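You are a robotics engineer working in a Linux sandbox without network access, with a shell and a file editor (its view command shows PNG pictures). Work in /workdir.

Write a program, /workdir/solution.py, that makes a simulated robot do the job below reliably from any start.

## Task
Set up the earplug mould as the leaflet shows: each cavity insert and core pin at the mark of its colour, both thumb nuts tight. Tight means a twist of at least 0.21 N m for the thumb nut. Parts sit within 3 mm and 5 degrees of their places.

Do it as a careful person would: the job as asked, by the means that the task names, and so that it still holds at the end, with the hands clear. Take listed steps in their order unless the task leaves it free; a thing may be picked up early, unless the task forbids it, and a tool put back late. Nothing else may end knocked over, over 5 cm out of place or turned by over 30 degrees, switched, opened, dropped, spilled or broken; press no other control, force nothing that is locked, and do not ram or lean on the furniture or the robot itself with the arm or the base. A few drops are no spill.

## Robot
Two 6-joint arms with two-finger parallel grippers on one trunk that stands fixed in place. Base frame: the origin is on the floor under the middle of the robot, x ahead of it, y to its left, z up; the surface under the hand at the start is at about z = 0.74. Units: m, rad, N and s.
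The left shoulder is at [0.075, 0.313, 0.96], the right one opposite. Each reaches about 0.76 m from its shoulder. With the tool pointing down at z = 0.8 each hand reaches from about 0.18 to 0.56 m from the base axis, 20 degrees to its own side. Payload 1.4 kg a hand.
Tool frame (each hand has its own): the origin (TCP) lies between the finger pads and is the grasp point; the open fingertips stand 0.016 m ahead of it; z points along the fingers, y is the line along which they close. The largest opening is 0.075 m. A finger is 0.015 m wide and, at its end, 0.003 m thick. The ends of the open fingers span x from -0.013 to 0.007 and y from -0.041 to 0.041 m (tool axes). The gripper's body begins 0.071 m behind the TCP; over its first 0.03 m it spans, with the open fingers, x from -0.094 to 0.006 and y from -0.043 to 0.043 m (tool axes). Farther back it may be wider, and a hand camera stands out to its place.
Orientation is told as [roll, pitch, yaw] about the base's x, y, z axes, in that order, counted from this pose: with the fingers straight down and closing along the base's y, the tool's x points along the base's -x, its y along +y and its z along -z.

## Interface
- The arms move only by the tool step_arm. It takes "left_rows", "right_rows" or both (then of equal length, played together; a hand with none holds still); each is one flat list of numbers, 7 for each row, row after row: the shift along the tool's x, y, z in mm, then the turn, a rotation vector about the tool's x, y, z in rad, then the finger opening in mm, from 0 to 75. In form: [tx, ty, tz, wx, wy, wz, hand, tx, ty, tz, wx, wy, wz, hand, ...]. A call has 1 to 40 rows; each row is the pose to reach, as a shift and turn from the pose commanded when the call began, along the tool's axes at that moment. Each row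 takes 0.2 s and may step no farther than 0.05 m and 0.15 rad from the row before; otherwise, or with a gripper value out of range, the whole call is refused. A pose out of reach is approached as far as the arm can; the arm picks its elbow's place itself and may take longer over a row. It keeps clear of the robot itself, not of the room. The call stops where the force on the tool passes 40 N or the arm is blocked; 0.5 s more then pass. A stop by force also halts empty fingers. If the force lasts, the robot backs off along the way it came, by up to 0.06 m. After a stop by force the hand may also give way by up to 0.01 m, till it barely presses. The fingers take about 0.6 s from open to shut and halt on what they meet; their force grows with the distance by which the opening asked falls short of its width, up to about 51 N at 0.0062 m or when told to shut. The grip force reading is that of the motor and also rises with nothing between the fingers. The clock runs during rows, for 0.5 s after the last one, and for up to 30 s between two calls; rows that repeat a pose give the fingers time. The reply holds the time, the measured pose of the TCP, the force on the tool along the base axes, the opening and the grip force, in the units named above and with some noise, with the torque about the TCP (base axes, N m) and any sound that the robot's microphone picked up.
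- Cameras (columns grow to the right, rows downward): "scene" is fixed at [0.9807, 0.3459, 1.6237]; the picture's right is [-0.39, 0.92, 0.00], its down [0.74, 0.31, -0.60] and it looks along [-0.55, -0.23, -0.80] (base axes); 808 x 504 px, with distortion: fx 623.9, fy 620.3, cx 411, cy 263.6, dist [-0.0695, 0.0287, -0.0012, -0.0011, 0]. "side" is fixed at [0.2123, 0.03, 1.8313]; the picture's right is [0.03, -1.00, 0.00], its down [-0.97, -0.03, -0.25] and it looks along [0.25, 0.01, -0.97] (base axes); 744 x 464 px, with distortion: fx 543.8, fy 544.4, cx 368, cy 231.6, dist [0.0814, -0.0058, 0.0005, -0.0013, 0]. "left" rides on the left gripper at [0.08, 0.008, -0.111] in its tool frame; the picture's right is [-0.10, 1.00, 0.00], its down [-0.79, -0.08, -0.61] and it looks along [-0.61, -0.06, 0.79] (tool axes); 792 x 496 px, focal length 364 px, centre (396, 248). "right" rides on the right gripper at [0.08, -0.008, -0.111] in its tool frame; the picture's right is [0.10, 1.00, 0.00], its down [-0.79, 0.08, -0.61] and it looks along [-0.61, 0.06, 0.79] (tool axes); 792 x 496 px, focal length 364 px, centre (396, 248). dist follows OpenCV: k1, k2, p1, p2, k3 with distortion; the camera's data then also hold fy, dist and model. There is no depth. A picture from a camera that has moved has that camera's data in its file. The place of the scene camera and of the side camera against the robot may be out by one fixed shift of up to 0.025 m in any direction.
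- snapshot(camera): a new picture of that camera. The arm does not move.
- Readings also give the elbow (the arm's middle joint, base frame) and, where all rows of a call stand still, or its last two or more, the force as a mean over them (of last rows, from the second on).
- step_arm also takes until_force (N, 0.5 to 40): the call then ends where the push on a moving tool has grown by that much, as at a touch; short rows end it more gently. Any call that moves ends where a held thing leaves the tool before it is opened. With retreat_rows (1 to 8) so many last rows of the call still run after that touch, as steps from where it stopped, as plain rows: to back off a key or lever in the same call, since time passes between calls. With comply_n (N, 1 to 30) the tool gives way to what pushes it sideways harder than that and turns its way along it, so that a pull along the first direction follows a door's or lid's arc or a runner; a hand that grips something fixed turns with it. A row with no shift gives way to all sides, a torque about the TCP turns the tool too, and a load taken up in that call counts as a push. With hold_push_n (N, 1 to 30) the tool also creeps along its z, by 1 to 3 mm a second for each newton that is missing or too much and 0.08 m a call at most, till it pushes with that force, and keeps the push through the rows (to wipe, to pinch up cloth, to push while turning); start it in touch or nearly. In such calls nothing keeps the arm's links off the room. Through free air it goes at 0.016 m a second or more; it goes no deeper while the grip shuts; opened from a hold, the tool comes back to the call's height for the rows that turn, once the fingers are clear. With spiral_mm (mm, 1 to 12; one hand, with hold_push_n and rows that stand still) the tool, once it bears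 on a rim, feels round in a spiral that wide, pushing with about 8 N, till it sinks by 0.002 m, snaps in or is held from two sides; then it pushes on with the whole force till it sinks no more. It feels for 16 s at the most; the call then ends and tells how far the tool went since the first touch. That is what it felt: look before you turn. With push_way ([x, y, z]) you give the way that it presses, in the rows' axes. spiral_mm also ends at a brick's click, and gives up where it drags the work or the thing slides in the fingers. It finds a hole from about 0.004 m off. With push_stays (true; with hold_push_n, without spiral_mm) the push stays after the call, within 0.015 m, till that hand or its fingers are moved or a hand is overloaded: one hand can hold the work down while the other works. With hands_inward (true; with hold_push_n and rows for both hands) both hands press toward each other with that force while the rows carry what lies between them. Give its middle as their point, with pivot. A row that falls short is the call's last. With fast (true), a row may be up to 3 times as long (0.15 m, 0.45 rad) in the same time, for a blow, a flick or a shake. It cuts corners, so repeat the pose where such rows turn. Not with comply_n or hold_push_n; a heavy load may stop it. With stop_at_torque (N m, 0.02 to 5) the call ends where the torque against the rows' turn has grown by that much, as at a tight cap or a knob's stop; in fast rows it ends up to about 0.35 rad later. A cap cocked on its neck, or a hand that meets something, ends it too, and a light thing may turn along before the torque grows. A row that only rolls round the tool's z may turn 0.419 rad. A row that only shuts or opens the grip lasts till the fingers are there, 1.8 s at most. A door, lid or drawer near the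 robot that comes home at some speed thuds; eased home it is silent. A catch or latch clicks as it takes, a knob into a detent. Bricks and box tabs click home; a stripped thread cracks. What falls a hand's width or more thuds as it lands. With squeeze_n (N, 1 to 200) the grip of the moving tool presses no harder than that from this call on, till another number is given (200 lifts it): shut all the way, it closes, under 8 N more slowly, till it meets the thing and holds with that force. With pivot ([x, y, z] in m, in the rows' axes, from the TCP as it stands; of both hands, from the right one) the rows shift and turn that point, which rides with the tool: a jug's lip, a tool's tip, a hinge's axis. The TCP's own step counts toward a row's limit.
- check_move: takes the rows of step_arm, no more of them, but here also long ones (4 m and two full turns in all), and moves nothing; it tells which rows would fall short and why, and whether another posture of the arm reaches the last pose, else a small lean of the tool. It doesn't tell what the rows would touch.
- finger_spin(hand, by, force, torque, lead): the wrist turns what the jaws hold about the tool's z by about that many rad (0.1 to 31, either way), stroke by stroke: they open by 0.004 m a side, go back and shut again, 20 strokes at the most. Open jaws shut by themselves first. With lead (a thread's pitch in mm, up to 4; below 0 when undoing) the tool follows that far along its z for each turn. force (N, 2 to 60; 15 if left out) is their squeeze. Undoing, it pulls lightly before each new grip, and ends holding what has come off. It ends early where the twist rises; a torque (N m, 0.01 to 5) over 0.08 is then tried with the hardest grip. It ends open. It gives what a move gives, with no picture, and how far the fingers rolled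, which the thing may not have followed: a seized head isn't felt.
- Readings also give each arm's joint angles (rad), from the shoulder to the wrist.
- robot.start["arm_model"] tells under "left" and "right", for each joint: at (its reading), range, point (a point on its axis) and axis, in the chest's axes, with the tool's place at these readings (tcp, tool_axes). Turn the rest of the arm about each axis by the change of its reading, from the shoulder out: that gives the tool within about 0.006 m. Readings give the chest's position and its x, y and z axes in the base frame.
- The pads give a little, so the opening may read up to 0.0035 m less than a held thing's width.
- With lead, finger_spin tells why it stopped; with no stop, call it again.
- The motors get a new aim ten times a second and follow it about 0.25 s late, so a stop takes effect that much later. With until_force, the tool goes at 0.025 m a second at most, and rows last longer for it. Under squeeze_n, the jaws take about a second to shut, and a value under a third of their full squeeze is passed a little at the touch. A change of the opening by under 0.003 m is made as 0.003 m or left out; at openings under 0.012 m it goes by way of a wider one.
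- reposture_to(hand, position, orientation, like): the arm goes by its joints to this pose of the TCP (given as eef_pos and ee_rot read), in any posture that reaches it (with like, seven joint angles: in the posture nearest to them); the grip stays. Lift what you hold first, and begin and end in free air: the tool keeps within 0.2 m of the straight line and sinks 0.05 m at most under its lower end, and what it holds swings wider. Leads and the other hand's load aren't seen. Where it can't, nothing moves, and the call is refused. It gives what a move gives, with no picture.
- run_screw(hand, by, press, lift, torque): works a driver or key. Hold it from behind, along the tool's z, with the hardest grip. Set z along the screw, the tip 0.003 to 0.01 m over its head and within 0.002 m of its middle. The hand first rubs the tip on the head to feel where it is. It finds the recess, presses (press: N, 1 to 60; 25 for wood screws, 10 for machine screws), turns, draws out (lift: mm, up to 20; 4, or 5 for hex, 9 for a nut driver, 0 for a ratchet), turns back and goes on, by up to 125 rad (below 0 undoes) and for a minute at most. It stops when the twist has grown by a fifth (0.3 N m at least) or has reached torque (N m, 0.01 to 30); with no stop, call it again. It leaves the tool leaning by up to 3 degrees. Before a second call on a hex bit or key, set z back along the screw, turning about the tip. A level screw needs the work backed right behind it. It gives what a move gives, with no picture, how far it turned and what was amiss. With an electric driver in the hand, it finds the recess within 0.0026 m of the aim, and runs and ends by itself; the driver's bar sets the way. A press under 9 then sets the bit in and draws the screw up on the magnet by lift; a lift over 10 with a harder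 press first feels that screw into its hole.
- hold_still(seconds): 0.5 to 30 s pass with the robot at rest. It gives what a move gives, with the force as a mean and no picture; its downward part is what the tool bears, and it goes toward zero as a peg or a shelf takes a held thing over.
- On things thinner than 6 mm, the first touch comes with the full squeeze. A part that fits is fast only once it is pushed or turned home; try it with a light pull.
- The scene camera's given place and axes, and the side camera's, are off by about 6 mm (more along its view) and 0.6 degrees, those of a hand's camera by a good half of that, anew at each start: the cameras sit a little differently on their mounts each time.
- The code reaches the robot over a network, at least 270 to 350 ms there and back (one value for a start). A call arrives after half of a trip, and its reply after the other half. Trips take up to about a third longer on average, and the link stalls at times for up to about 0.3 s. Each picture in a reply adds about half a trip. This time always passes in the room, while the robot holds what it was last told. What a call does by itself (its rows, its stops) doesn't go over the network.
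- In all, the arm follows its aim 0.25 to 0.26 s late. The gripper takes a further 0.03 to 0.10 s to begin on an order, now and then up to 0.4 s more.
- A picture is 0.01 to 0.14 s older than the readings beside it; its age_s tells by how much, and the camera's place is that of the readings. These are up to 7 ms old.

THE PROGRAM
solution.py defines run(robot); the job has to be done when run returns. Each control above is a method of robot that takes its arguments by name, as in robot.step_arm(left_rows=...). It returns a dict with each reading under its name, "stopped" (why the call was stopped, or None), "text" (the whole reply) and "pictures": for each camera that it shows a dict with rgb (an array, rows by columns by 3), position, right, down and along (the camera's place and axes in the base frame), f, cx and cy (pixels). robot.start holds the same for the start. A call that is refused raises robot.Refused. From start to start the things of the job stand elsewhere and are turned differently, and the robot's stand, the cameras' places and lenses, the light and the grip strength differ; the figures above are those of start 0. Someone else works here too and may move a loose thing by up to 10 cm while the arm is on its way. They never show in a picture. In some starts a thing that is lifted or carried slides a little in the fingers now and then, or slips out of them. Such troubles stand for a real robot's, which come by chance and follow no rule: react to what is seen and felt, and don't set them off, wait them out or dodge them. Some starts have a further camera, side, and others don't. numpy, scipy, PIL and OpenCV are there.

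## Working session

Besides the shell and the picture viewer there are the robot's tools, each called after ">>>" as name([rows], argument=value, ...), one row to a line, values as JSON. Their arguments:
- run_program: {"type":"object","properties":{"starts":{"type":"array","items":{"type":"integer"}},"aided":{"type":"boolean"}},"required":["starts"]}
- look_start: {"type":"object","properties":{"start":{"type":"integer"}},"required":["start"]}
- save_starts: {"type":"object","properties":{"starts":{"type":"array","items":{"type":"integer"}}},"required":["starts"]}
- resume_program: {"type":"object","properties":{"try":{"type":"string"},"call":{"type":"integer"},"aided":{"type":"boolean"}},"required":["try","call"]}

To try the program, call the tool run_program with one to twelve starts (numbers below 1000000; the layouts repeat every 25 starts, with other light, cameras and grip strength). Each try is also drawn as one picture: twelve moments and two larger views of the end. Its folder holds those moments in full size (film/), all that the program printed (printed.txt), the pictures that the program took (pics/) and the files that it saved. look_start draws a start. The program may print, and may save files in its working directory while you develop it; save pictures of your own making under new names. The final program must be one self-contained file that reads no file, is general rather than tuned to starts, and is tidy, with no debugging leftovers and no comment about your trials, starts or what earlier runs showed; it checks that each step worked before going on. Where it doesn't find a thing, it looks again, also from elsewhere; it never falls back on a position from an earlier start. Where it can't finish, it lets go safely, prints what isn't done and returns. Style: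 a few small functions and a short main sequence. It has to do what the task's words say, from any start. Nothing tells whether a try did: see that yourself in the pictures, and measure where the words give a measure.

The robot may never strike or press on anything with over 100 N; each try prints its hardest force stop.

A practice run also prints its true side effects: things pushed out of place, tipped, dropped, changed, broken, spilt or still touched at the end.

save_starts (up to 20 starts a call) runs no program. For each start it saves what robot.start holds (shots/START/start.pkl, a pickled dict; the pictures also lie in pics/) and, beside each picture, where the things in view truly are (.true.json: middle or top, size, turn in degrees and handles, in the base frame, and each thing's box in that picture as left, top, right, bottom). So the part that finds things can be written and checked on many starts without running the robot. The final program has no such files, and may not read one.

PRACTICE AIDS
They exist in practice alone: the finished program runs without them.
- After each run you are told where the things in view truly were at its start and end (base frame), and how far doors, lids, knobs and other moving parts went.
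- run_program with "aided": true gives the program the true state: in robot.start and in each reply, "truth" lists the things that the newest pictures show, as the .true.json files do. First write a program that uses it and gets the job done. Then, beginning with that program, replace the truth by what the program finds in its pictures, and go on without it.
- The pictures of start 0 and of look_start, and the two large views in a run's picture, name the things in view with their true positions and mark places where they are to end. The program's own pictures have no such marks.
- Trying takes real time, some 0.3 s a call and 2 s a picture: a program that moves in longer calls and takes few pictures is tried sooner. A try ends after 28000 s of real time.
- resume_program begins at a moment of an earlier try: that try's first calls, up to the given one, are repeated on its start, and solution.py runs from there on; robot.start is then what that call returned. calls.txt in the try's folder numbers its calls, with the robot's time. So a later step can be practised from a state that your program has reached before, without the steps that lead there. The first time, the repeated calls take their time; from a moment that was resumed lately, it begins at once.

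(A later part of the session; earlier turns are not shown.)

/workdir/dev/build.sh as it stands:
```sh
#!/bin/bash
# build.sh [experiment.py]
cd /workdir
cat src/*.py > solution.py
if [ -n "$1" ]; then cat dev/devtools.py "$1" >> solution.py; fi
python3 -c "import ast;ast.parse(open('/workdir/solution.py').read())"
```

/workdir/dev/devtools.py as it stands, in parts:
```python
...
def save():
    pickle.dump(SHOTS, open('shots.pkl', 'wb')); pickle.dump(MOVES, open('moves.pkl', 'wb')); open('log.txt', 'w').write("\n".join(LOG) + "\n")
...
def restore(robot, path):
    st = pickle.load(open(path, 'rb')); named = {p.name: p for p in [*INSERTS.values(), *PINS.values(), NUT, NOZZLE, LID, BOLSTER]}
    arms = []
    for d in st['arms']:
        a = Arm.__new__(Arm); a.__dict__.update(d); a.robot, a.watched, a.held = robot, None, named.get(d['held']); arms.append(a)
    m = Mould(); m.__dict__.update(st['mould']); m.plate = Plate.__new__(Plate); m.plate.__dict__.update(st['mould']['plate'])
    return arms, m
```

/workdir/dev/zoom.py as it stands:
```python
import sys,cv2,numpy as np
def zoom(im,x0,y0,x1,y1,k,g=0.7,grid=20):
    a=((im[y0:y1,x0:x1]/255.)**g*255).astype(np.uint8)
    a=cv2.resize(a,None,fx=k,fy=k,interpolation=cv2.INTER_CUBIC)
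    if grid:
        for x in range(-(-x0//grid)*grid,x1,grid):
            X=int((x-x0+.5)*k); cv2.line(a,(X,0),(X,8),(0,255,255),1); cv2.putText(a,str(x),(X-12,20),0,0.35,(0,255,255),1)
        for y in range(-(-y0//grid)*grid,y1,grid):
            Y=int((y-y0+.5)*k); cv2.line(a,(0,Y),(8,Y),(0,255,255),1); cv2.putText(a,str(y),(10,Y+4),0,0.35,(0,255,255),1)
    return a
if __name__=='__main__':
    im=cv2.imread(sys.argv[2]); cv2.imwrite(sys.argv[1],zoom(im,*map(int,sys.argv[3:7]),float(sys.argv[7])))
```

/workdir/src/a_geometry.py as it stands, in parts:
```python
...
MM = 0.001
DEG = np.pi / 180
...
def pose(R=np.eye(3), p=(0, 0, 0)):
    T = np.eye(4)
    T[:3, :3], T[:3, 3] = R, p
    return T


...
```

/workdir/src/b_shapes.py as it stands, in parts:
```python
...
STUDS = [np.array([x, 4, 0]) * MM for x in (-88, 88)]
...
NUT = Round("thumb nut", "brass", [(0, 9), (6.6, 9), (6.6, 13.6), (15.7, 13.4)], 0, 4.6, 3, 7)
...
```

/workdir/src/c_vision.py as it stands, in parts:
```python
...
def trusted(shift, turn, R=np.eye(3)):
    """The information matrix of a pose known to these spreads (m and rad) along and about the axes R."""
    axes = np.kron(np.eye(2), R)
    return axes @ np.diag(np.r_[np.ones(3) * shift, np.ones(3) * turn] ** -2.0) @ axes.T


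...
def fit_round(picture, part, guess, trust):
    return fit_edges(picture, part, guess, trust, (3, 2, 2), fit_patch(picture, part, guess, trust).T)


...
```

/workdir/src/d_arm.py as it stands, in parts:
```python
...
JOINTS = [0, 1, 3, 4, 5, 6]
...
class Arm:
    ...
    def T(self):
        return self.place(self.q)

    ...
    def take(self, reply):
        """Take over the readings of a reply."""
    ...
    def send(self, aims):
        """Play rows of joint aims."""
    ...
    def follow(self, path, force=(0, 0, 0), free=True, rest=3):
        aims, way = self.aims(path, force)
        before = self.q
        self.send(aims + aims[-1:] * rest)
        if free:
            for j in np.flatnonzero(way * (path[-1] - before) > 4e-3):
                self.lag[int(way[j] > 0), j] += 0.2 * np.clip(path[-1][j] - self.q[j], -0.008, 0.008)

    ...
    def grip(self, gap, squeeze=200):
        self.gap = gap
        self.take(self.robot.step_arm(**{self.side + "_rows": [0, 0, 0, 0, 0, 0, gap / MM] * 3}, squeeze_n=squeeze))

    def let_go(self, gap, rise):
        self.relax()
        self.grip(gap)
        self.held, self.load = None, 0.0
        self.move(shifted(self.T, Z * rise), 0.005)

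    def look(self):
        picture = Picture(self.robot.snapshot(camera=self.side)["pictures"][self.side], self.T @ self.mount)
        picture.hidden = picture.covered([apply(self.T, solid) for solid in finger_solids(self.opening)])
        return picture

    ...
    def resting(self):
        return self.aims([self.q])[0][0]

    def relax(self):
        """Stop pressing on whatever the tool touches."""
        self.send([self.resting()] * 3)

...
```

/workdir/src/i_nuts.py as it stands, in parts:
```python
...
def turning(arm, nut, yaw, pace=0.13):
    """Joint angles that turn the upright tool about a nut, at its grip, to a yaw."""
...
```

```bash
cd /workdir && cat src/e_mould.py src/f_tow.py src/g_parts.py
```

```text
# ---------------------------------------------------------------- the mould and the search for things

VIEWS = [(0.36, 0.25), (0.38, 0.08), (0.36, 0.42), (0.45, 0.2), (0.24, 0.25), (0.24, 0.05), (0.45, 0.38)]
BOLSTER_TOP = TABLE + 0.026


def views(arm):
    """Pictures of the arm's side of the bench from one place after another."""
    for x, y in VIEWS:
        arm.travel(first_pose(arm, np.array([x, y * arm.sign, 0.95]), [0], range(5, 50, 5)))
        yield arm.look()


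def first_pose(arm, tip, yaws, leans, rise=0.0, axis=Z):
    """The first of these ways to bring the fingertips to a point that the arm reaches with room to spare."""
    outward = level(heading(tip - arm.points[0]))
    for lean, yaw in itertools.product(leans, yaws):
        R = swing(Z, axis) @ facing(yaw, lean * DEG)
        T = pose(R, tip - R[:, 2] * TIP)
        if arm.reaches(shifted(T, 0.015 * outward), rise) and arm.reaches(T):
            return T
    raise Mishap("a place is out of reach")


def watch_plate(arm, picture, plate, z, expected=None):
    """The fit of a plate that lies level, if the picture shows it; the arm learns from the sight."""
    fit = find_plate(picture, plate, z, expected)
    if fit is None or not on_bench(fit.T[:3, 3]):
        return None
    if arm.watched is not plate:
        arm.forget_plate()
    arm.watched = plate
    T = arm.learn(fit, z)
    picture.camera = arm.T @ arm.mount
    flat = pose(rot(heading(T[:3, 0]) * Z), [*T[:2, 3], z])
    return fit_edges(picture, plate, flat, trusted(np.array([3, 3, 0.7]) * MM, np.array([0.2, 0.2, 2]) * DEG),
                     (3, 2, 2))


class Mould:
    """The bolster with what has been put on it; T is the pose of its uppermost plate."""

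    def __init__(self):
        self.T, self.trust, self.plate, self.z = None, None, BOLSTER, BOLSTER_TOP

    def add(self, part, place):
        self.plate = self.plate.bearing(*place[:2] / MM, (place[2] + part.height) / MM, part.width / 2 / MM,
                                        part.top_rings)

    def posts(self):
        """Upright cylinders (x, y, top, radius) that cover the mould."""
        body = [(x, y, 0, 0.017) for x in np.linspace(-0.09, 0.09, 13) for y in (-0.019, 0.017)]
        return [np.r_[apply(self.T, post[:3]), post[3]] for post in body + self.plate.posts]

    def see(self, arm, picture):
        """Find the mould in a picture."""
        fit = watch_plate(arm, picture, self.plate, self.z, self.T)
        if fit:
            self.T, self.trust = fit.T, fit.trust
        return fit is not None

    def track(self, picture):
        """Follow the mould in a picture that shows only a little of it."""
        for reaches in (4, 3, 2, 2), (10, 6, 4, 2, 2):
            fit = fit_edges(picture, self.plate, self.T, self.trust, reaches)
            log("   track", (offset(fit.T, self.T) * U6), round(fit.share(), 2), fit.agrees.sum())
            if fit.share() > 0.5 and fit.agrees.sum() > 20:
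                self.T, self.trust = fit.T, fit.trust
                return True
        return False

    def overview(self, arm):
        """Look at the whole mould from close by, and search for it if it is not there."""
        yaw = heading(self.T[:3, 3] - arm.points[0])
        for turn, height in ((0, 0.1), (0.6, 0.11), (-0.6, 0.11), (0, 0.16)):
            arm.travel(first_pose(arm, self.T[:3, 3] + Z * height, [yaw + turn, yaw], range(5, 50, 5)))
            if self.see(arm, arm.look()):
                return
        if not any(self.see(arm, picture) for picture in views(arm)):
            raise Mishap("the mould is not to be seen")


def calibrate(arm, mould):
    """Learn the arm's errors from its fingers and from the bolster, seen from several sides."""
    fingers = False
    for _ in views(arm):
        fingers = fingers or arm.find_fingers()
        if fingers and mould.see(arm, arm.look()):
            break
    else:
        raise Mishap("the bolster is not to be seen")
    for turn, back, height in ((0, 0.1, 0.15), (0.7, 0.05, 0.12), (-0.7, 0.05, 0.12)):
        yaw = heading(mould.T[:3, 3] - arm.points[0])
        tip = mould.T[:3, 3] - back * level(yaw) + Z * height
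        arm.travel(first_pose(arm, tip, [yaw + turn, yaw + turn / 2], range(5, 50, 5)))
        mould.see(arm, arm.look())


# ---------------------------------------------------------------- drawing the bolster within reach

FRONT = 0.275
TRAIL = 0.123
COLLAR = 0.005


def stretch(arms, T):
    """How far the arms must stretch to a bolster at T, as a share of what they can do with upright tools."""
    def farthest(arm, points):
        return norm((apply(T, points) - arm.points[0])[:, :2], axis=1).max()

    return max(farthest(arms[0], [X * x for x in ROW.values()]) / 0.5, farthest(arms[1], STUDS) / 0.462)


def trail(T, stud, goal):
    """The poses that the bolster passes as one stud is pulled straight to a goal."""
    start = apply(T, stud)
    pivot, poses = start - np.sign(stud[0]) * T[:3, 0] * TRAIL, []
    for place in np.linspace(start, [*goal, start[2]], int(norm(goal - start[:2]) / 0.008) + 2):
        pivot = place + unit(pivot - place) * TRAIL
        R = rot(heading((place - pivot) * stud[0]) * Z)
        poses.append(pose(R, place - R @ stud))
    return poses


def next_tow(arms, T):
    """The stud to pull and its goal: first out from between the trays, then along the front."""
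    stud = min(STUDS, key=lambda stud: apply(T, stud)[0])
    if apply(T, stud)[0] > FRONT + 0.04:
        return stud, np.array([FRONT, T[1, 3]])
    goals = [np.array([FRONT, y]) for y in np.arange(-0.16, 0.08, 0.01)]
    return stud, min(goals, key=lambda goal: stretch(arms, trail(T, stud, goal)[-1]))


def on_collar(T, stud, turn, lean):
    """The tool pose that holds a stud's collar, turned against the bolster by turn."""
    R = facing(heading(T[:3, 0]) + turn, lean * DEG)
    return pose(R, apply(T, stud) + Z * COLLAR - R[:, 2] * TIP)


def plan_tow(arms, poses, stud):
    start = apply(poses[0], stud)
    arms = sorted(arms, key=lambda arm: norm(start - arm.points[0]))
    for lean, arm, aside in itertools.product(range(5, 45, 5), arms, (0, 25, -25, 50, -50, 75, -75)):
        outward = unit((start - arm.points[0]) * [1, 1, 0])
        turn = heading(outward) + aside * DEG - heading(poses[0][:3, 0])
        tools = [on_collar(T, stud, turn, lean) for T in [poses[-1], *poses[::4]]]
        if all(arm.reaches(shifted(T, 0.02 * outward), 0.06) and arm.reaches(T) for T in tools):
            return arm, turn, lean
    raise Mishap("the bolster is out of reach")


def pull(arm, tools):
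    """Draw a load through these tool poses, with as much force as it turns out to need."""
    force = 7 * unit((tools[-1] - tools[0])[:3, 3])
    stages = [tools[first:first + 4] for first in range(1, len(tools), 4)]
    for index, stage in enumerate(stages + [tools[-1:]] * 6):
        arm.follow([arm.solve(T, arm.q, loose=True) for T in stage], force, free=False, rest=1)
        behind = (stage[-1] - arm.T)[:3, 3] * [1, 1, 0]
        force = force + 130 * behind
        log("  tow", force, behind * 1000)
        if norm(behind) > 0.06 or norm(force) > 28 or (index >= len(stages) - 1 and norm(behind) < 0.008):
            break
    arm.relax()


def tow(arms, mould):
    """Pull the bolster over the bench by the collar of one stud."""
    stud, goal = next_tow(arms, mould.T)
    arm, turn, lean = plan_tow(arms, trail(mould.T, stud, goal), stud)
    make_way(arms, arm)
    mould.overview(arm)
    planned = mould.T
    arm.gap = 0.042
    arm.travel(shifted(on_collar(mould.T, stud, turn, lean), Z * 0.055))
    if mould.track(arm.look()) and norm(offset(mould.T, planned)[:3]) < 0.01:
        tools = [on_collar(T, stud, turn, lean) for T in trail(mould.T, stud, goal)]
        arm.settle(tools[0], 1.5 * MM)
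        arm.grip(0)
        log('collar', arm.opening)
        if abs(arm.opening - 0.02) < 0.004:
            grasp = inv(arm.T) @ mould.T
            pull(arm, tools)
            mould.T = arm.T @ grasp
        arm.grip(0.042)
        arm.move(shifted(arm.T, Z * 0.05))
        arm.forget_plate()
    mould.overview(arm)


def make_way(arms, arm):
    """Park the other arm."""
    for other in arms:
        if other is not arm and other.T[1, 3] * other.sign < 0.37:
            other.park()


def bring_near(arms, mould):
    for _ in range(6):
        if stretch(arms, mould.T) < 1:
            return
        tow(arms, mould)
    raise Mishap("the bolster could not be drawn within reach")


# ---------------------------------------------------------------- taking up the round parts

TURNS = np.array([0, 25, -25, 50, -50, 70, -70, 90, -90]) * DEG
FINGER_SKIN = np.array([(x, y, z) for z, back, front, thick in ((16, -5, 5, 3.6), (6, -13, 6, 4.5), (-4, -22, 7, 5.5),
                                                                (-14, -30, 8, 7), (-30, -40, 10, 16))
                        for x in np.linspace(back, front, 6) for y in (0, thick)]) * MM


def clearance(T, gap, posts):
    """How near the fingers come to upright cylinders (x, y, top, radius)."""
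    points = np.vstack([apply(T, (FINGER_SKIN + Y * gap / 2) * [1, side, 1]) for side in (-1, 1)])
    return min([np.maximum(norm(points[:, :2] - post[:2], axis=1) - post[3], points[:, 2] - post[2]).min()
                for post in posts], default=1.0)


def roomiest(arm, tools, gap, posts, rise):
    """The first of these tool poses that is in reach and has room for the fingers, or else the one with most room."""
    for T in sorted(tools, key=lambda T: -min(clearance(T, gap, posts), 5 * MM)):
        if arm.reaches(shifted(T, 0.012 * level(heading(T[:3, 3] - arm.points[0]))), rise) and arm.reaches(T):
            return T
    raise Mishap("a place is out of reach")


def neighbours(picture, mould, point):
    """Upright cylinders that cover the mould and the coloured things round a point."""
    spots = [picture.on_level(blob.mean(axis=0), TABLE + 0.026) for c in HUES for blob in picture.blobs(c, 40)]
    own = picture.on_level(picture.project(point), TABLE + 0.026)
    return [np.r_[spot[:2], TABLE + 0.042, 0.012] for spot in spots if 0.014 < norm(spot - own) < 0.1] + mould.posts()


def locate(arms, mould, part):
    """Search the bench for a loose part; gives the arm that sees it, the part's pose and its neighbours."""
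    for arm in arms:
        make_way(arms, arm)
        for picture in views(arm):
            fits = find_rounds(picture, part, [np.eye(3)], [part.rest])
            if fits:
                T = min((fit.T for fit in fits), key=lambda T: T[0, 3])
                return arm, upright(T), neighbours(picture, mould, apply(T, part.middle))
    raise Mishap(f"the {part.name} is not to be seen")


def upright(T):
    return pose(p=T[:3, 3]) if T[2, 2] > np.cos(9 * DEG) else T


def take_up(arm, part, T, posts, least_lean):
    """Close in on a part, looking on the way, and lift it."""
    def over(R, height=0.0):
        return pose(R, apply(T, Z * part.grip) + Z * height - R[:, 2] * TIP)

    gap, outward = part.width + 0.014, heading(T[:3, 3] - arm.points[0])
    leans = range(25 if T[0, 3] > 0.52 else least_lean, 45, 5)
    tools = [over(swing(Z, T[:3, 2]) @ facing(outward + turn, lean * DEG)) for turn in TURNS for lean in leans]
    R = roomiest(arm, tools, gap, posts, 0.055)[:3, :3]
    log("  take", part.name, T[:3, 3] * 1000, 'clear', clearance(over(R), gap, posts), 'turn', wrap(heading(-R[:, 0]) - outward) / DEG, R[:, 2])
    arm.gap = gap
    arm.travel(over(R, 0.05))
    fits = [fit.T for fit in find_rounds(arm.look(), part, [T[:3, :3]], [part.rest])]
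    fits = [seen for seen in fits if norm(seen[:3, 3] - T[:3, 3]) < 0.02]
    if not fits:
        raise Mishap(f"the {part.name} is no longer where it was")
    T, trust = upright(fits[0]), trusted(3 * MM, 0.5 * DEG)
    for height in (0.018, 0):
        arm.move(over(R, height), 0.005)
        fit = fit_round(arm.look(), part, T, trust)
        log("  near", part.name, fit.T[:3, 3] * 1000, fit.T[:3, 2], round(fit.share(), 2))
        if fit.share() < 0.5:
            raise Mishap(f"the {part.name} is not between the fingers")
        T, trust = fit.T, fit.trust
    if norm(arm.T[:3, 3] - over(R)[:3, 3]) > 1.5 * MM:
        arm.settle(over(R), 1.2 * MM)
    arm.grip(0)
    log("  gripped", arm.opening)
    if abs(arm.opening + 1.5 * MM - part.width) > 2.5 * MM:
        arm.grip(gap)
        raise Mishap(f"the fingers missed the {part.name}")
    grasp = inv(arm.T) @ T
    arm.held, arm.grasp = part, pose(swing(Z, unit(grasp[:3, 2] * [1, 0, 1])), grasp[:3, 3] * [1, 0, 1])
    arm.move(shifted(arm.T, Z * 0.04), 0.004)


# ---------------------------------------------------------------- setting them in

def look_holding(arm, depth=-1.0):
    """A picture, from which the held part's place between the fingers is renewed."""
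    picture, expected = arm.look(), arm.T @ arm.grasp
    sight = swing(Z, unit(expected[:3, 3] - picture.camera[:3, 3]))
    pinch = trusted(np.array([3, 0.5, 3]) * MM, np.array([0.5, 4, 0.5]) * DEG, arm.T[:3, :3])
    steady = trusted(np.array([3, 3, 0.4]) * MM, 0.5 * DEG, sight)
    fit = fit_edges(picture, arm.held.sunk(depth), expected, pinch + steady, (3, 2, 2))
    if fit.share() < 0.75:
        start = fit_patch(picture, arm.held, expected, pinch).T if depth < 0 and arm.held is not LID else None
        loose = fit_edges(picture, arm.held.sunk(depth), expected, pinch, (12, 8, 5, 3, 2) if arm.held is LID else (5, 3, 2, 2), start)
        log("   loose", round(fit.share(), 2), round(loose.share(), 2))
        fit = loose if loose.share() > fit.share() + 0.08 else fit
    log("   held", offset(inv(arm.T) @ fit.T, arm.grasp) * U6, round(fit.share(), 2))
    picture.hide([apply(fit.T, arm.held.body)])
    arm.grasp = inv(arm.T) @ fit.T
    return picture


def over_seat(arm, mould, place, R=None):
    """The tool pose, nearly turned by R, that stands the held part at a place of the mould."""
    R = mould.T[:3, :3] @ arm.grasp[:3, :3].T if R is None else swing(R @ arm.grasp[:3, 2], mould.T[:3, 2]) @ R
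    return pose(R, apply(mould.T, place) - R @ arm.grasp[:3, 3])


def standing(arm, mould, place):
    """Where the held part's foot is, counted from a place of the mould."""
    return mould.T[:3, :3].T @ (apply(arm.T, arm.grasp[:3, 3]) - apply(mould.T, place))


def watch(arm, mould, place):
    """Look at the held part and the mould; gives where the part stands against its place."""
    if not mould.track(look_holding(arm, -standing(arm, mould, np.zeros(3))[2])):
        log("lost track")
    at = standing(arm, mould, place)
    log("  at", at * 1000)
    return at


def in_view(arm, mould, T):
    """How many of the mould's edge points the camera would see past the fingers at T."""
    eye = T @ arm.mount
    points = apply(inv(T) @ mould.T, mould.plate.edges(apply(inv(mould.T), eye[:3, 3]))[0][:, :3])
    rays = apply(inv(arm.mount), points)
    x, y = rays[:, 0] / rays[:, 2], rays[:, 1] / rays[:, 2]
    return np.sum((y > -0.65) & (y < np.abs(x) - 0.2))


def approach(arm, mould, place, height):
    """Bring the held part to a height over its place; gives the tool's axes for that."""
    outward = heading(apply(mould.T, place) - arm.points[0])
    lean = angle_between(-arm.grasp[:3, 2], Z)
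    tools = [over_seat(arm, mould, place, facing(outward + turn, lean)) for turn in np.arange(-100, 101, 10) * DEG]
    tools.sort(key=lambda T: abs(wrap(heading(-T[:3, 0]) - outward)) * 20 - min(in_view(arm, mould, T), 130))
    T = roomiest(arm, tools, arm.held.width + 0.007, mould.posts(), height + 0.03)
    R = T[:3, :3]
    log("  place", 'clear', clearance(T, arm.held.width + 0.007, mould.posts()), 'turn', wrap(heading(-R[:, 0]) - outward) / DEG, 'view', in_view(arm, mould, T))
    arm.travel(shifted(over_seat(arm, mould, place / 2 + Z * (place[2] / 2 + height + 0.045), R), 0.025 * level(heading(-R[:, 0]))))
    if not mould.see(arm, look_holding(arm)):
        mould.overview(arm)
    arm.travel(over_seat(arm, mould, place + Z * height, R), 0.85)
    return R


def is_seated(picture, mould, part, place):
    seat = mould.T @ pose(p=place)
    fit = fit_edges(picture, part.sunk(-place[2]), seat, trusted(np.array([0.3, 0.3, 4]) * MM, 1 * DEG), (5, 3, 2, 2))
    log(" seated", offset(fit.T, seat) * U6, round(fit.share(), 2))
    return fit.share() > 0.5 and norm(offset(fit.T, seat)[:3]) < 2 * MM


def peck(arm, mould, mouth, R):
    """Try the held part at the mouth of its hole until it goes in."""
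    for attempt in range(10):
        arm.move(over_seat(arm, mould, mouth + Z * 3 * MM, R), 0.003)
        watch(arm, mould, mouth)
        aside = level(2.4 * attempt) * 0.25 * MM * max(attempt - 1, 0) ** 0.5
        arm.trim(over_seat(arm, mould, mouth + aside, R), arm.grasp[:3, 3])
        arm.dip(max(standing(arm, mould, mouth)[2], 0) + 7 * MM)
        height = watch(arm, mould, mouth)[2]
        if height < -2 * MM:
            return
        sight = unit(arm.grasp[:3, 3] - arm.mount[:3, 3])
        arm.grasp = shifted(arm.grasp, sight * np.clip(-0.7 * height, -MM, MM) / (arm.T[2, :3] @ sight))
        arm.move(shifted(arm.T, Z * 0.006), 0.003)
    raise Mishap(f"the {arm.held.name} does not go in")


def set_in(arm, mould, place, entry):
    """Lower the held part to its place; it is a close fit from the height entry over that."""
    above = max(entry, -place[2])
    R = approach(arm, mould, place, above + 0.02)
    watch(arm, mould, place)
    arm.move(over_seat(arm, mould, place + Z * (above + 0.007), R), 0.003)
    watch(arm, mould, place)
    peck(arm, mould, place + Z * entry, R)
    for push in (1, 4):
        arm.shake_down(over_seat(arm, mould, place, R), push)
        if watch(arm, mould, place)[2] < 1 * MM:
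            break


def fetch(arms, mould, part, least_lean=10):
    """The arm that holds a part, after taking it up if need be."""
    for arm in arms:
        if arm.held is part:
            return arm
    arm, T, posts = locate(arms, mould, part)
    take_up(arm, part, T, posts, least_lean)
    return arm


def fit_part(arms, mould, part, place, entry):
    arm = fetch(arms, mould, part)
    set_in(arm, mould, place, entry)
    arm.let_go(part.width + 0.007, 0.04)
    picture = arm.look()
    picture.hidden, hidden = picture.covered([apply(mould.T, part.body + place)]), picture.hidden
    mould.track(picture)
    picture.hidden = hidden
    if not is_seated(picture, mould, part, place):
        raise Mishap(f"the {part.name} is not down in its place")
    mould.add(part, place)
```

```bash
cd /workdir && cat src/h_lid.py src/i_nuts.py dev/devtools.py exp/e7.py; tail -20 runs/023_start0/log.txt; cat dev/full.py dev/vt.py dev/v.py
```

```text
# ---------------------------------------------------------------- the lid

LID_REST = TABLE + 0.026
STUD_TOP = 0.024  # how high the lid is over its seat when it meets the studs


def lid_grip(arm, mould, lid):
    """The tool pose across the lid's middle from which the arm can also lay it on the mould."""
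    outward = level(heading(lid[:3, 3] - arm.points[0]))
    for roll, lean, turn in itertools.product(range(0, 24, 3), (0, 10, -10, 20), (0, np.pi)):
        yaw = heading(lid[:3, 0]) + turn
        R = facing(yaw, lean * DEG, np.sign(level(yaw + np.pi / 2) @ outward) * roll * DEG)
        T = pose(R, lid[:3, 3] - Z * (0.015 - 0.0003 * roll) - R[:, 2] * TIP)
        laid = mould.T @ pose(p=LID_SEAT) @ inv(lid) @ T
        if arm.reaches(shifted(T, 0.008 * outward), 0.04) and arm.reaches(T) and arm.reaches(laid, 0.06):
            return T
    raise Mishap("the lid is out of reach")


def take_lid(arm, mould):
    for picture in views(arm):
        fit = watch_plate(arm, picture, LID, LID_REST)
        if fit:
            break
    else:
        raise Mishap("the lid is not to be seen")
    lid, arm.gap = fit.T, OPEN
    grasp = inv(lid_grip(arm, mould, lid)) @ lid
    log("lid", lid[:3, 3] * 1000, heading(lid[:3, 0]) / DEG, rotvec(grasp[:3, :3] @ DOWN) / DEG)
    arm.travel(shifted(lid @ inv(grasp), Z * 0.04))
    fit = watch_plate(arm, arm.look(), LID, LID_REST, lid)
    if fit is None or norm(offset(fit.T, lid)[:3]) > 0.02:
        raise Mishap("the lid is no longer where it was")
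    arm.move(shifted(fit.T @ inv(grasp), Z * 0.017), 0.005)
    fit = fit_edges(arm.look(), LID, fit.T, fit.trust, (5, 3, 2, 2))
    arm.settle(fit.T @ inv(grasp), 1.5 * MM)
    arm.grip(0)
    log("  gripped", arm.opening)
    if abs(arm.opening - 0.055) > 3.5 * MM:
        arm.grip(OPEN)
        raise Mishap("the fingers missed the lid")
    arm.held, arm.grasp, arm.load = LID, inv(arm.T) @ fit.T, 2.9
    look_holding(arm)
    arm.move(shifted(arm.T, Z * 0.035), 0.004)
    look_holding(arm)


def hole_heights(arm, mould):
    """How high the held lid's ends are over their seats."""
    return apply(inv(mould.T) @ arm.T @ arm.grasp, [stud * X for stud in STUDS])[:, 2] - LID_SEAT[2]


def lay_lid(arm, mould):
    arm.travel(over_seat(arm, mould, LID_SEAT + [0, 0.07, 0.06]))
    if not mould.see(arm, look_holding(arm)):
        raise Mishap("the mould is no longer where it was")
    for attempt in range(5):
        arm.move(over_seat(arm, mould, LID_SEAT + [0, 0.045, STUD_TOP + 0.012]), 0.005)
        watch(arm, mould, LID_SEAT)
        arm.move(over_seat(arm, mould, LID_SEAT + [0, 0, STUD_TOP + 0.005]), 0.003)
        arm.trim(over_seat(arm, mould, LID_SEAT + Z * STUD_TOP), arm.grasp[:3, 3], 0.088)
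        log("holes", hole_heights(arm, mould) * 1000)
        arm.dip(hole_heights(arm, mould).max() - STUD_TOP + 8 * MM)
        watch(arm, mould, LID_SEAT)
        log("holes", hole_heights(arm, mould) * 1000)
        if hole_heights(arm, mould).max() < STUD_TOP - 2.5 * MM:
            break
        arm.move(shifted(arm.T, Z * 0.012), 0.003)
    for push in (1, 4):
        arm.shake_down(over_seat(arm, mould, LID_SEAT), push)
        watch(arm, mould, LID_SEAT)
        log("holes", hole_heights(arm, mould) * 1000)
        if hole_heights(arm, mould).max() < 1.5 * MM:
            break
    arm.let_go(OPEN, 0.05)
    mould.T, mould.plate, mould.z = mould.T @ pose(p=LID_SEAT), SEATED_LID, BOLSTER_TOP + LID_SEAT[2]
    mould.track(arm.look())


# ---------------------------------------------------------------- the thumb nuts

THREAD = 0.007  # how high a nut is over the lid when its thread takes
STROKE = 1.6
TWIST = 0.33


def turning(arm, nut, yaw, pace=0.13):
    """Joint angles that turn the upright tool about a nut, at its grip, to a yaw."""
    outward = heading(nut[:3, 3] - arm.points[0])
    start = wrap(heading(-arm.T[:3, 0]) - outward)
    path = [arm.q]
    for turn in np.linspace(start, yaw, int(abs(yaw - start) / pace) + 2)[1:]:
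        path.append(arm.solve(pose(facing(outward + turn), apply(nut, Z * (NUT.grip + TIP))), path[-1], loose=True))
    return path[1:]


def twist_felt(arm, aim):
    """The twist that the last joint passes on, beyond its friction."""
    return (aim[5] - arm.q[5] - arm.lag[1, 5]) * STIFFNESS[5]


def stroke(arm, nut, pieces):
    """Turn a nut on by half a turn with a light grip; False if it resists on the way."""
    arm.grip(0, 13)
    if abs(arm.opening + MM - NUT.width) > 2.5 * MM:
        raise Mishap("the fingers missed the thumb nut")
    for yaw in np.linspace(STROKE, -STROKE, pieces + 1)[1:]:
        aims = arm.aims(turning(arm, nut, yaw))[0]
        arm.send(aims + aims[-1:])
        log("   twist", round(twist_felt(arm, aims[-1]), 2))
        if twist_felt(arm, aims[-1]) > 0.2:
            return False
    return True


def tighten(arm):
    """Lean on the nut with the hardest grip and a set twist until it turns no farther."""
    arm.relax()
    arm.grip(0)
    stalls = 0
    for _ in range(30):
        before = arm.q[5]
        ahead = arm.solve(arm.T @ pose(rot(0.005 * Z)), arm.q, loose=True)
        aim = arm.aims([ahead], twist=-TWIST)[0][0]
        arm.send([aim] * 2)
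        log("   tighten", round((arm.q[5] - before) * 1000, 1), round(twist_felt(arm, aim), 2), arm.reply[arm.side + '_wrist_torque'], (aim - arm.q - arm.lag.mean(0)) * STIFFNESS)
        stalls = stalls + 1 if arm.q[5] - before < 0.003 else 0
        if stalls == 2:
            print(f"thumb nut tightened with {twist_felt(arm, aim):.2f} N m")
            return True
    return False


def screw_down(arm, mould, stud):
    """Run a nut that stands on its stud down to the lid, and tighten it."""
    seat = mould.T @ pose(p=stud)
    nut = shifted(seat, Z * THREAD)
    for _ in range(20):
        arm.grip(0.044)
        arm.follow(turning(arm, nut, STROKE), free=False, rest=2)
        fit = fit_round(arm.look(), NUT, nut, trusted(np.array([2, 2, 0.8]) * MM, 0.5 * DEG))
        if fit.share() < 0.45:
            raise Mishap("the thumb nut is not on its stud")
        nut = pose(p=fit.T[:3, 3])
        height = nut[2, 3] - seat[2, 3]
        log("  nut", (nut - seat)[:3, 3] * 1000, round(fit.share(), 2), (arm.T[:3, 3] - apply(nut, Z * (NUT.grip + TIP))) * 1000)
        if not stroke(arm, nut, 1 if height > 3 * MM else 6) and tighten(arm):
            arm.let_go(0.044, 0.04)
            return
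        nut = shifted(nut, -Z * 0.6 * MM)
        arm.relax()
    raise Mishap("the thumb nut does not come tight")


def fit_nut(arms, mould, stud):
    arm = fetch(arms, mould, NUT, 0)
    set_in(arm, mould, stud + Z * THREAD, 0.014 - THREAD)
    arm.relax()
    arm.held = None
    screw_down(arm, mould, stud)
    mould.add(NUT, stud)


# ---- development only
import pickle, time
np.set_printoptions(precision=2, suppress=True, linewidth=170)
U6 = np.r_[[1000] * 3, [57.3] * 3]
SHOTS, MOVES, LOG = [], [], []
def log(*a):
    LOG.append(f"[{len(SHOTS) - 1}] " + " ".join(str(x) for x in a))
_look = Arm.look
def look_logged(self):
    p = _look(self)
    p.info = dict(side=self.side, T=self.T, camera=p.camera, opening=self.opening, time=self.reply["time"], q=self.q, n=len(SHOTS),
                  call=self.robot._n - 1, grasp=self.grasp, held=getattr(self.held, 'name', None), mould=None if not MOULD else (MOULD[0].T, MOULD[0].plate.__dict__, MOULD[0].trust))
    SHOTS.append(p.info)
    return p
Arm.look = look_logged
MOULD = []
_minit = Mould.__init__
def minit(self):
    _minit(self); MOULD[:] = [self]
Mould.__init__ = minit
_follow = Arm.follow
def follow_logged(self, path, force=(0, 0, 0), free=True, **k):
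    before, lag = self.q.copy(), self.lag.copy()
    aims, way = self.aims(path, force)
    _follow(self, path, force, free, **k)
    MOVES.append(dict(side=self.side, before=before, path=np.array(path), aim=aims[-1], way=way, q=self.q.copy(), free=free, force=force, lag=lag,
                      motor=np.array(self.reply[self.side + "_joint angles"])[JOINTS], levers=self.levers(self.q), held=getattr(self.held, 'name', None)))
Arm.follow = follow_logged
def save():
    pickle.dump(SHOTS, open('shots.pkl', 'wb')); pickle.dump(MOVES, open('moves.pkl', 'wb')); open('log.txt', 'w').write("\n".join(LOG) + "\n")
def checkpoint(robot, name, arms, mould):
    state = dict(arms=[{k: getattr(v, 'name', v) if k in ('held',) else v for k, v in a.__dict__.items() if k not in ('robot', 'watched')} for a in arms],
                 mould={k: v.__dict__ if k == 'plate' else v for k, v in mould.__dict__.items()})
    pickle.dump(state, open(name + '.pkl', 'wb')); print('CHECKPOINT', name, 'call', robot._n - 1)
def restore(robot, path):
    st = pickle.load(open(path, 'rb')); named = {p.name: p for p in [*INSERTS.values(), *PINS.values(), NUT, NOZZLE, LID, BOLSTER]}
    arms = []
    for d in st['arms']:
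        a = Arm.__new__(Arm); a.__dict__.update(d); a.robot, a.watched, a.held = robot, None, named.get(d['held']); arms.append(a)
    m = Mould(); m.__dict__.update(st['mould']); m.plate = Plate.__new__(Plate); m.plate.__dict__.update(st['mould']['plate'])
    return arms, m
def run(robot):
    try:
        arms, mould = restore(robot, '/workdir/runs/018_start0/lid.pkl'); left, right = arms
        right.lag = LAG.copy(); left.lag = LAG.copy()
        for stud in STUDS: fit_nut([right,left], mould, stud*X)
        checkpoint(robot,'nuts',arms,mould)
        for c in COLOURS: fit_part(arms, mould, PINS[c], np.array([ROW[c],-.006,-.022]), .009)
        fit_part([right,left], mould, NOZZLE, np.array([0,.017,-.0086]), .008)
        right.park()
    finally: save()
[48]    tighten 4.2 0.33 [0.1, 0.3, 0.27] [-0.31  0.02 -0.03  0.   -0.04  0.47]
[48]    tighten 3.5 0.34 [0.1, 0.37, 0.26] [-0.37  0.02 -0.03  0.   -0.03  0.48]
[48]    tighten 2.8 0.34 [0.09, 0.28, 0.26] [-0.4   0.02 -0.03  0.   -0.04  0.48]
[49]   nut [-1.99 -2.11  2.74] 0.76 [-0.46  1.3   2.14]
[49]    twist 0.23
[49]    tighten 3.6 0.34 [0.03, 0.11, 0.35] [-0.38  0.04 -0.06 -0.   -0.03  0.48]
[49]    tighten 3.2 0.34 [-0.03, 0.16, 0.3] [-0.38  0.04 -0.06  0.   -0.03  0.48]
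[49]    tighten 5.1 0.32 [0.0, 0.3, 0.32] [-0.38  0.04 -0.06  0.   -0.03  0.46]
[49]    tighten 3.9 0.33 [-0.02, 0.2, 0.26] [-0.38  0.04 -0.06  0.   -0.03  0.47]
[49]    tighten 3.1 0.34 [-0.02, 0.27, 0.29] [-0.38  0.04 -0.06  0.01 -0.03  0.48]
[49]    tighten 3.3 0.34 [-0.01, 0.22, 0.27] [-0.38  0.04 -0.06  0.   -0.03  0.48]
[49]    tighten 3.9 0.33 [0.01, 0.26, 0.31] [-0.38  0.04 -0.06  0.03 -0.03  0.47]
[49]    tighten 3.6 0.34 [-0.01, 0.3, 0.3] [-0.38  0.04 -0.06  0.   -0.03  0.48]
[49]    tighten 4.2 0.33 [0.01, 0.25, 0.34] [-0.38  0.04 -0.06  0.   -0.04  0.47]
[49]    tighten 4.2 0.33 [0.02, 0.32, 0.28] [-0.38  0.04 -0.06  0.01 -0.04  0.47]
[49]    tighten 3.1 0.34 [0.0, 0.32, 0.31] [-0.38  0.04 -0.06  0.01 -0.03  0.48]
[49]    tighten 3.6 0.34 [0.03, 0.24, 0.33] [-0.38  0.04 -0.06  0.   -0.03  0.48]
[49]    tighten 2.4 0.35 [-0.01, 0.33, 0.27] [-0.38  0.04 -0.02  0.   -0.03  0.49]
[49]    tighten 2.7 0.35 [0.02, 0.29, 0.32] [-0.38  0.04 -0.04  0.   -0.03  0.49]
[50]   take green pin [319.58  11.92 746.19] clear 0.0008680542267649246 turn -17.67598388117976 [ 0.68 -0.53 -0.52]
import sys,glob,pickle,json,time
exec(''.join(open(f).read() for f in sorted(glob.glob('/workdir/src/*.py'))))
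np.set_printoptions(precision=2,suppress=True,linewidth=170)
U6 = np.r_[[1000] * 3, [57.3] * 3]
def log(*a): pass
class FakeRobot:
    def __init__(s,n): s.start=pickle.load(open(f'/workdir/shots/{n}/start.pkl','rb'))
def things(n):
    out={}
    for f in glob.glob(f'/workdir/shots/{n}/pics/*.true.json'):
        for t in json.load(open(f))['things']: out[(t['name'],tuple(t['centre']))]=t
    return list(out.values())
# vt.py run box n... : mould tracking overlays (and held part)
__name__='x'
exec(open('/workdir/dev/z2.py').read())
run=glob.glob('/workdir/runs/'+sys.argv[1]+'*')[0]
S=load(run)
def loadfix(S):
    fs=sorted(glob.glob(run+'/pics/*.png'));fs=[f for f in fs if f.endswith(('left.png','right.png')) and not f.split('/')[-1].startswith('000')]
    fs.sort(key=lambda f:int(f.split('/')[-1].split('_')[0]))
    for s,f in zip(S,fs[-len(S):]): s['file']=f
loadfix(S)
box=[int(v) for v in sys.argv[2].split(',')]
named = {p.name: p for p in [*INSERTS.values(), *PINS.values(), NUT, NOZZLE, LID]}
ims=[]
for n in map(int,sys.argv[3:]):
    s=S[n];p=pic(s);fits=[]
    if s['held']:
        g=S[n+1]['grasp'] if n+1<len(S) else s['grasp']
        f=fit_edges(p,named[s['held']],s['T']@g,trusted(.3*MM,.3*DEG),(2,2));fits.append(f);p.hide([apply(f.T,named[s['held']].body)])
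    T,pl,tr=(S[n+1] if n+1<len(S) else s)['mould'];P=Plate.__new__(Plate);P.__dict__.update(pl)
    fits.append(fit_edges(p,P,T,tr,(3,2,2)))
    im=render(p,fits,box[:4],box[4]/10);cv2.putText(im,str(n),(4,16),0,0.6,(0,255,255),1);ims.append(im)
tile(ims,min(box[5],len(ims)),'/workdir/view/a.png')
# v.py run n1 n2 ... : crops round the fingers
__name__='x'
exec(open('/workdir/dev/z2.py').read())
import glob
run=glob.glob('/workdir/runs/'+sys.argv[1]+'*')[0]
S=load(run)
box=[int(v) for v in sys.argv[2].split(',')]
x0,y0,x1,y1,k,cols=box[0],box[1],box[2],box[3],box[4]/10,box[5]
ims=[]
for n in sys.argv[3:]:
    im=zoom(cv2.imread(S[int(n)]['file']),x0,y0,x1,y1,k,0.7,0); cv2.putText(im,n,(4,16),0,0.6,(0,255,255),1); ims.append(im)
tile(ims,min(cols,len(ims)),'/workdir/view/a.png')
```

View /workdir/start0/pics/000_scene.png

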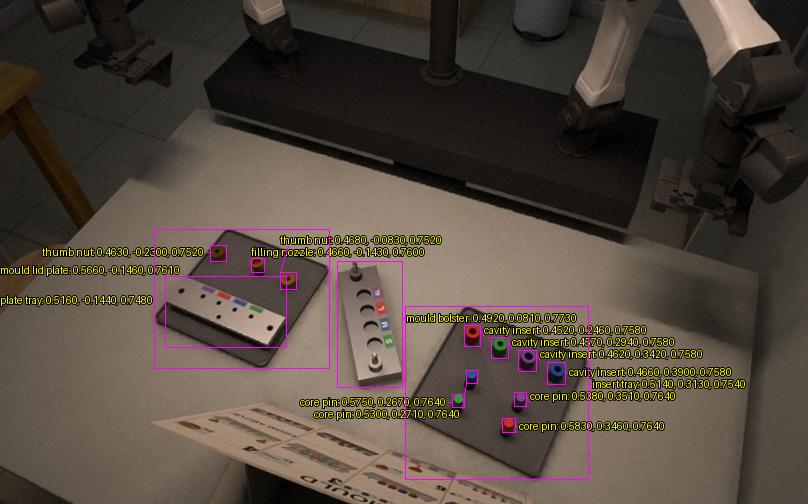

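```bash
cd /workdir; cat dev/z2.py | head -60; python3 dev/v.py 023 0,0,792,496,10,2 50 51
```

```text
exec(open('/workdir/dev/lib.py').read())
sys.path.insert(0,'/workdir/dev')
from zoom import zoom
def load(run):
    S=pickle.load(open(run+'/shots.pkl','rb'))
    fs=sorted(f for f in glob.glob(run+'/pics/*.png') if not f.split('/')[-1].startswith('000'))
    fs=[f for f in fs if f.endswith(('left.png','right.png'))]
    fs.sort(key=lambda f:int(f.split('/')[-1].split('_')[0]))
    for s,f in zip(S,fs): s['file']=f
    return S
def pic(s):
    d=json.load(open(s['file'][:-4]+'.json'));d['rgb']=cv2.imread(s['file'])[...,::-1]
    p=Picture(d,s['camera']);p.hidden=p.covered([apply(s['T'],x) for x in finger_solids(s['opening'])]);return p
if __name__=='__main__':
    S=load('runs/010_start0')
    for s in S: print(s['n'],s['file'][-14:],s['opening'],s['T'][:3,3])
    ims=[zoom(cv2.imread(S[n]['file']),345,130,445,270,4,0.6,10) for n in (8,9,10,11,15,16,17,18)]
    tile(ims,4,'view/a.png')
```

View /workdir/view/a.png

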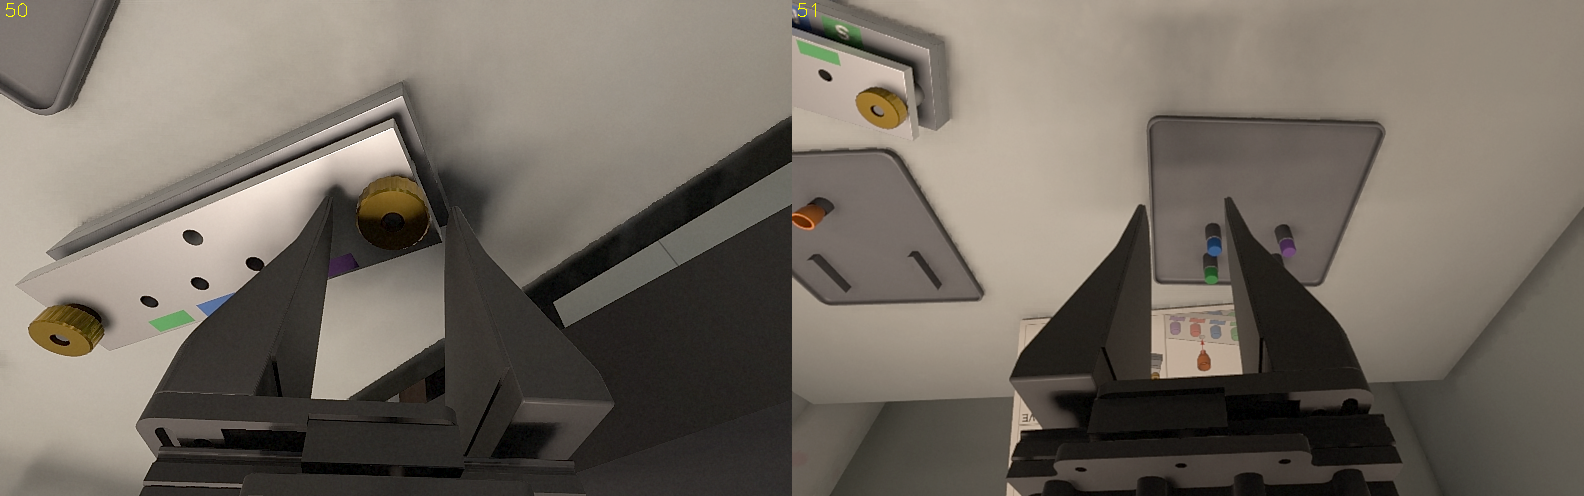

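```bash
cd /workdir && ls runs/023_start0 runs/005_start0 runs/004_start0 | head -50; tail -3 runs/023_start0/calls.txt | cut -c1-300; grep -n "tighten" runs/023_start0/log.txt | awk '{print $3,$4,$5,$6,$7,$NF}' | head -40; cat dev/fr.py | head -30
```

```text
runs/004_start0:
calls.txt
film
film.png
log.pkl
pics
printed.txt
solution.py

runs/005_start0:
calls.txt
film
film.png
log.pkl
pics
printed.txt
solution.py

runs/023_start0:
calls.txt
film
film.png
log.txt
moves.pkl
nuts.pkl
pics
printed.txt
shots.pkl
solution.py
635 1311.4 s snapshot
636 1317.2 s step_arm
637 1317.5 s snapshot
5.7 0.32 [-0.01, 0.13, 0.25] 0.46]
6.0 0.31 [-0.02, 0.2, 0.29] 0.45]
4.1 0.33 [-0.02, 0.41, 0.26] 0.47]
4.7 0.33 [0.01, 0.35, 0.27] 0.47]
4.9 0.32 [-0.04, 0.34, 0.24] 0.46]
4.4 0.33 [-0.01, 0.3, 0.27] 0.47]
4.3 0.33 [-0.06, 0.27, 0.28] 0.47]
5.4 0.32 [0.01, 0.28, 0.32] 0.46]
3.4 0.34 [-0.02, 0.22, 0.28] 0.48]
5.5 0.32 [0.02, 0.32, 0.26] 0.46]
3.9 0.33 [0.01, 0.33, 0.26] 0.47]
4.6 0.33 [-0.03, 0.37, 0.27] 0.47]
3.6 0.34 [0.01, 0.39, 0.24] 0.48]
3.4 0.34 [-0.05, 0.34, 0.31] 0.48]
4.0 0.33 [-0.03, 0.4, 0.26] 0.47]
4.5 0.33 [0.01, 0.37, 0.31] 0.47]
3.0 0.34 [-0.01, 0.36, 0.32] 0.48]
4.7 0.33 [-0.03, 0.12, 0.29] 0.47]
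5.4 0.32 [0.02, 0.31, 0.28] 0.46]
3.4 0.34 [0.0, 0.43, 0.25] 0.48]
3.0 0.34 [0.03, 0.45, 0.29] 0.48]
3.0 0.34 [-0.01, 0.4, 0.26] 0.48]
4.8 0.32 [0.04, 0.41, 0.29] 0.46]
2.9 0.34 [-0.02, 0.42, 0.28] 0.48]
5.7 0.32 [-0.01, 0.38, 0.28] 0.46]
3.1 0.34 [-0.04, 0.44, 0.24] 0.48]
3.9 0.33 [0.01, 0.39, 0.29] 0.47]
3.2 0.34 [-0.04, 0.47, 0.26] 0.48]
3.5 0.34 [-0.02, 0.41, 0.31] 0.48]
4.3 0.33 [0.02, 0.44, 0.22] 0.47]
4.8 0.33 [-0.04, 0.15, 0.27] 0.47]
3.6 0.34 [0.0, 0.27, 0.32] 0.48]
2.4 0.35 [-0.03, 0.24, 0.3] 0.49]
3.1 0.34 [-0.03, 0.26, 0.29] 0.48]
3.6 0.34 [0.0, 0.23, 0.3] 0.48]
2.8 0.35 [-0.02, 0.27, 0.32] 0.49]
2.6 0.35 [-0.02, 0.23, 0.28] 0.49]
5.3 0.32 [0.0, 0.14, 0.27] 0.46]
6.1 0.31 [0.03, 0.27, 0.27] 0.45]
4.5 0.33 [0.01, 0.31, 0.22] 0.47]
__name__='x'
exec(open('/workdir/dev/z2.py').read())
S10=load('runs/010_start0');S11=load('runs/011_start0')
for S,ns in ((S10,(2,3,5,7,19)),(S11,(2,5,7))):
    for n in ns:
        p=pic(S[n]);t=time.time();print('view',n,S[n]['T'][:3,3])
        for part in [*INSERTS.values(),*PINS.values(),NUT,NOZZLE]:
            for f in find_rounds(p,part,[np.eye(3)],[part.rest]): print('   %14s'%part.name,np.round(f.T[:3,3]*1000,1),np.round(f.T[:3,2],2),round(f.share(),2),f.agrees.sum())
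        print('  t',round(time.time()-t,1))
```

```bash
cd /workdir && cat > exp/e8.py <<'EOF'
def run(robot):
    try:
        arms, mould = restore(robot, '/workdir/runs/023_start0/nuts.pkl'); left, right = arms
        arm = right
        def rd(aim, tag):
            w = np.mean([robot.hold_still(seconds=0.5)['right_wrist_torque'] for _ in range(3)], axis=0)
            r = robot.hold_still(seconds=0.5); arm.take(r)
            m = np.array(r['right_joint angles'])[JOINTS]
            print(tag, 'd6', round((aim[5]-m[5])*1000,1), 'q6', round(m[5]*1000), 'w', w)
        for d in (0.1, 0.1, -0.1, -0.1, 0.1, -0.1):
            aim = arm.resting() + np.eye(6)[5]*d
            arm.send([aim]*3); rd(aim, 'free')
        nut = mould.T @ pose(p=STUDS[1]*X + Z*0.002)
        arm.follow(turning(arm, nut, 0), free=False, rest=2)
        fit = fit_round(arm.look(), NUT, nut, trusted(np.array([2, 2, 0.8]) * MM, 0.5 * DEG))
        nut = pose(p=fit.T[:3, 3])
        arm.follow(turning(arm, nut, 0.1), free=False, rest=2)
        arm.grip(0); arm.relax()
        for d in (20, 30, 40, 50, 60, 70, 80, 90, 60, 30, 0):
            aim = arm.resting() + np.eye(6)[5]*d*1e-3
            arm.send([aim]*3); rd(aim, 'load %d' % d); 
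            if 'crack' in arm.reply['text']: print(arm.reply['text'])
        print(arm.reply['text'])
        arm.let_go(0.044, 0.04)
    finally: save()
EOF
dev/build.sh exp/e8.py
```

```text
(no output)
```

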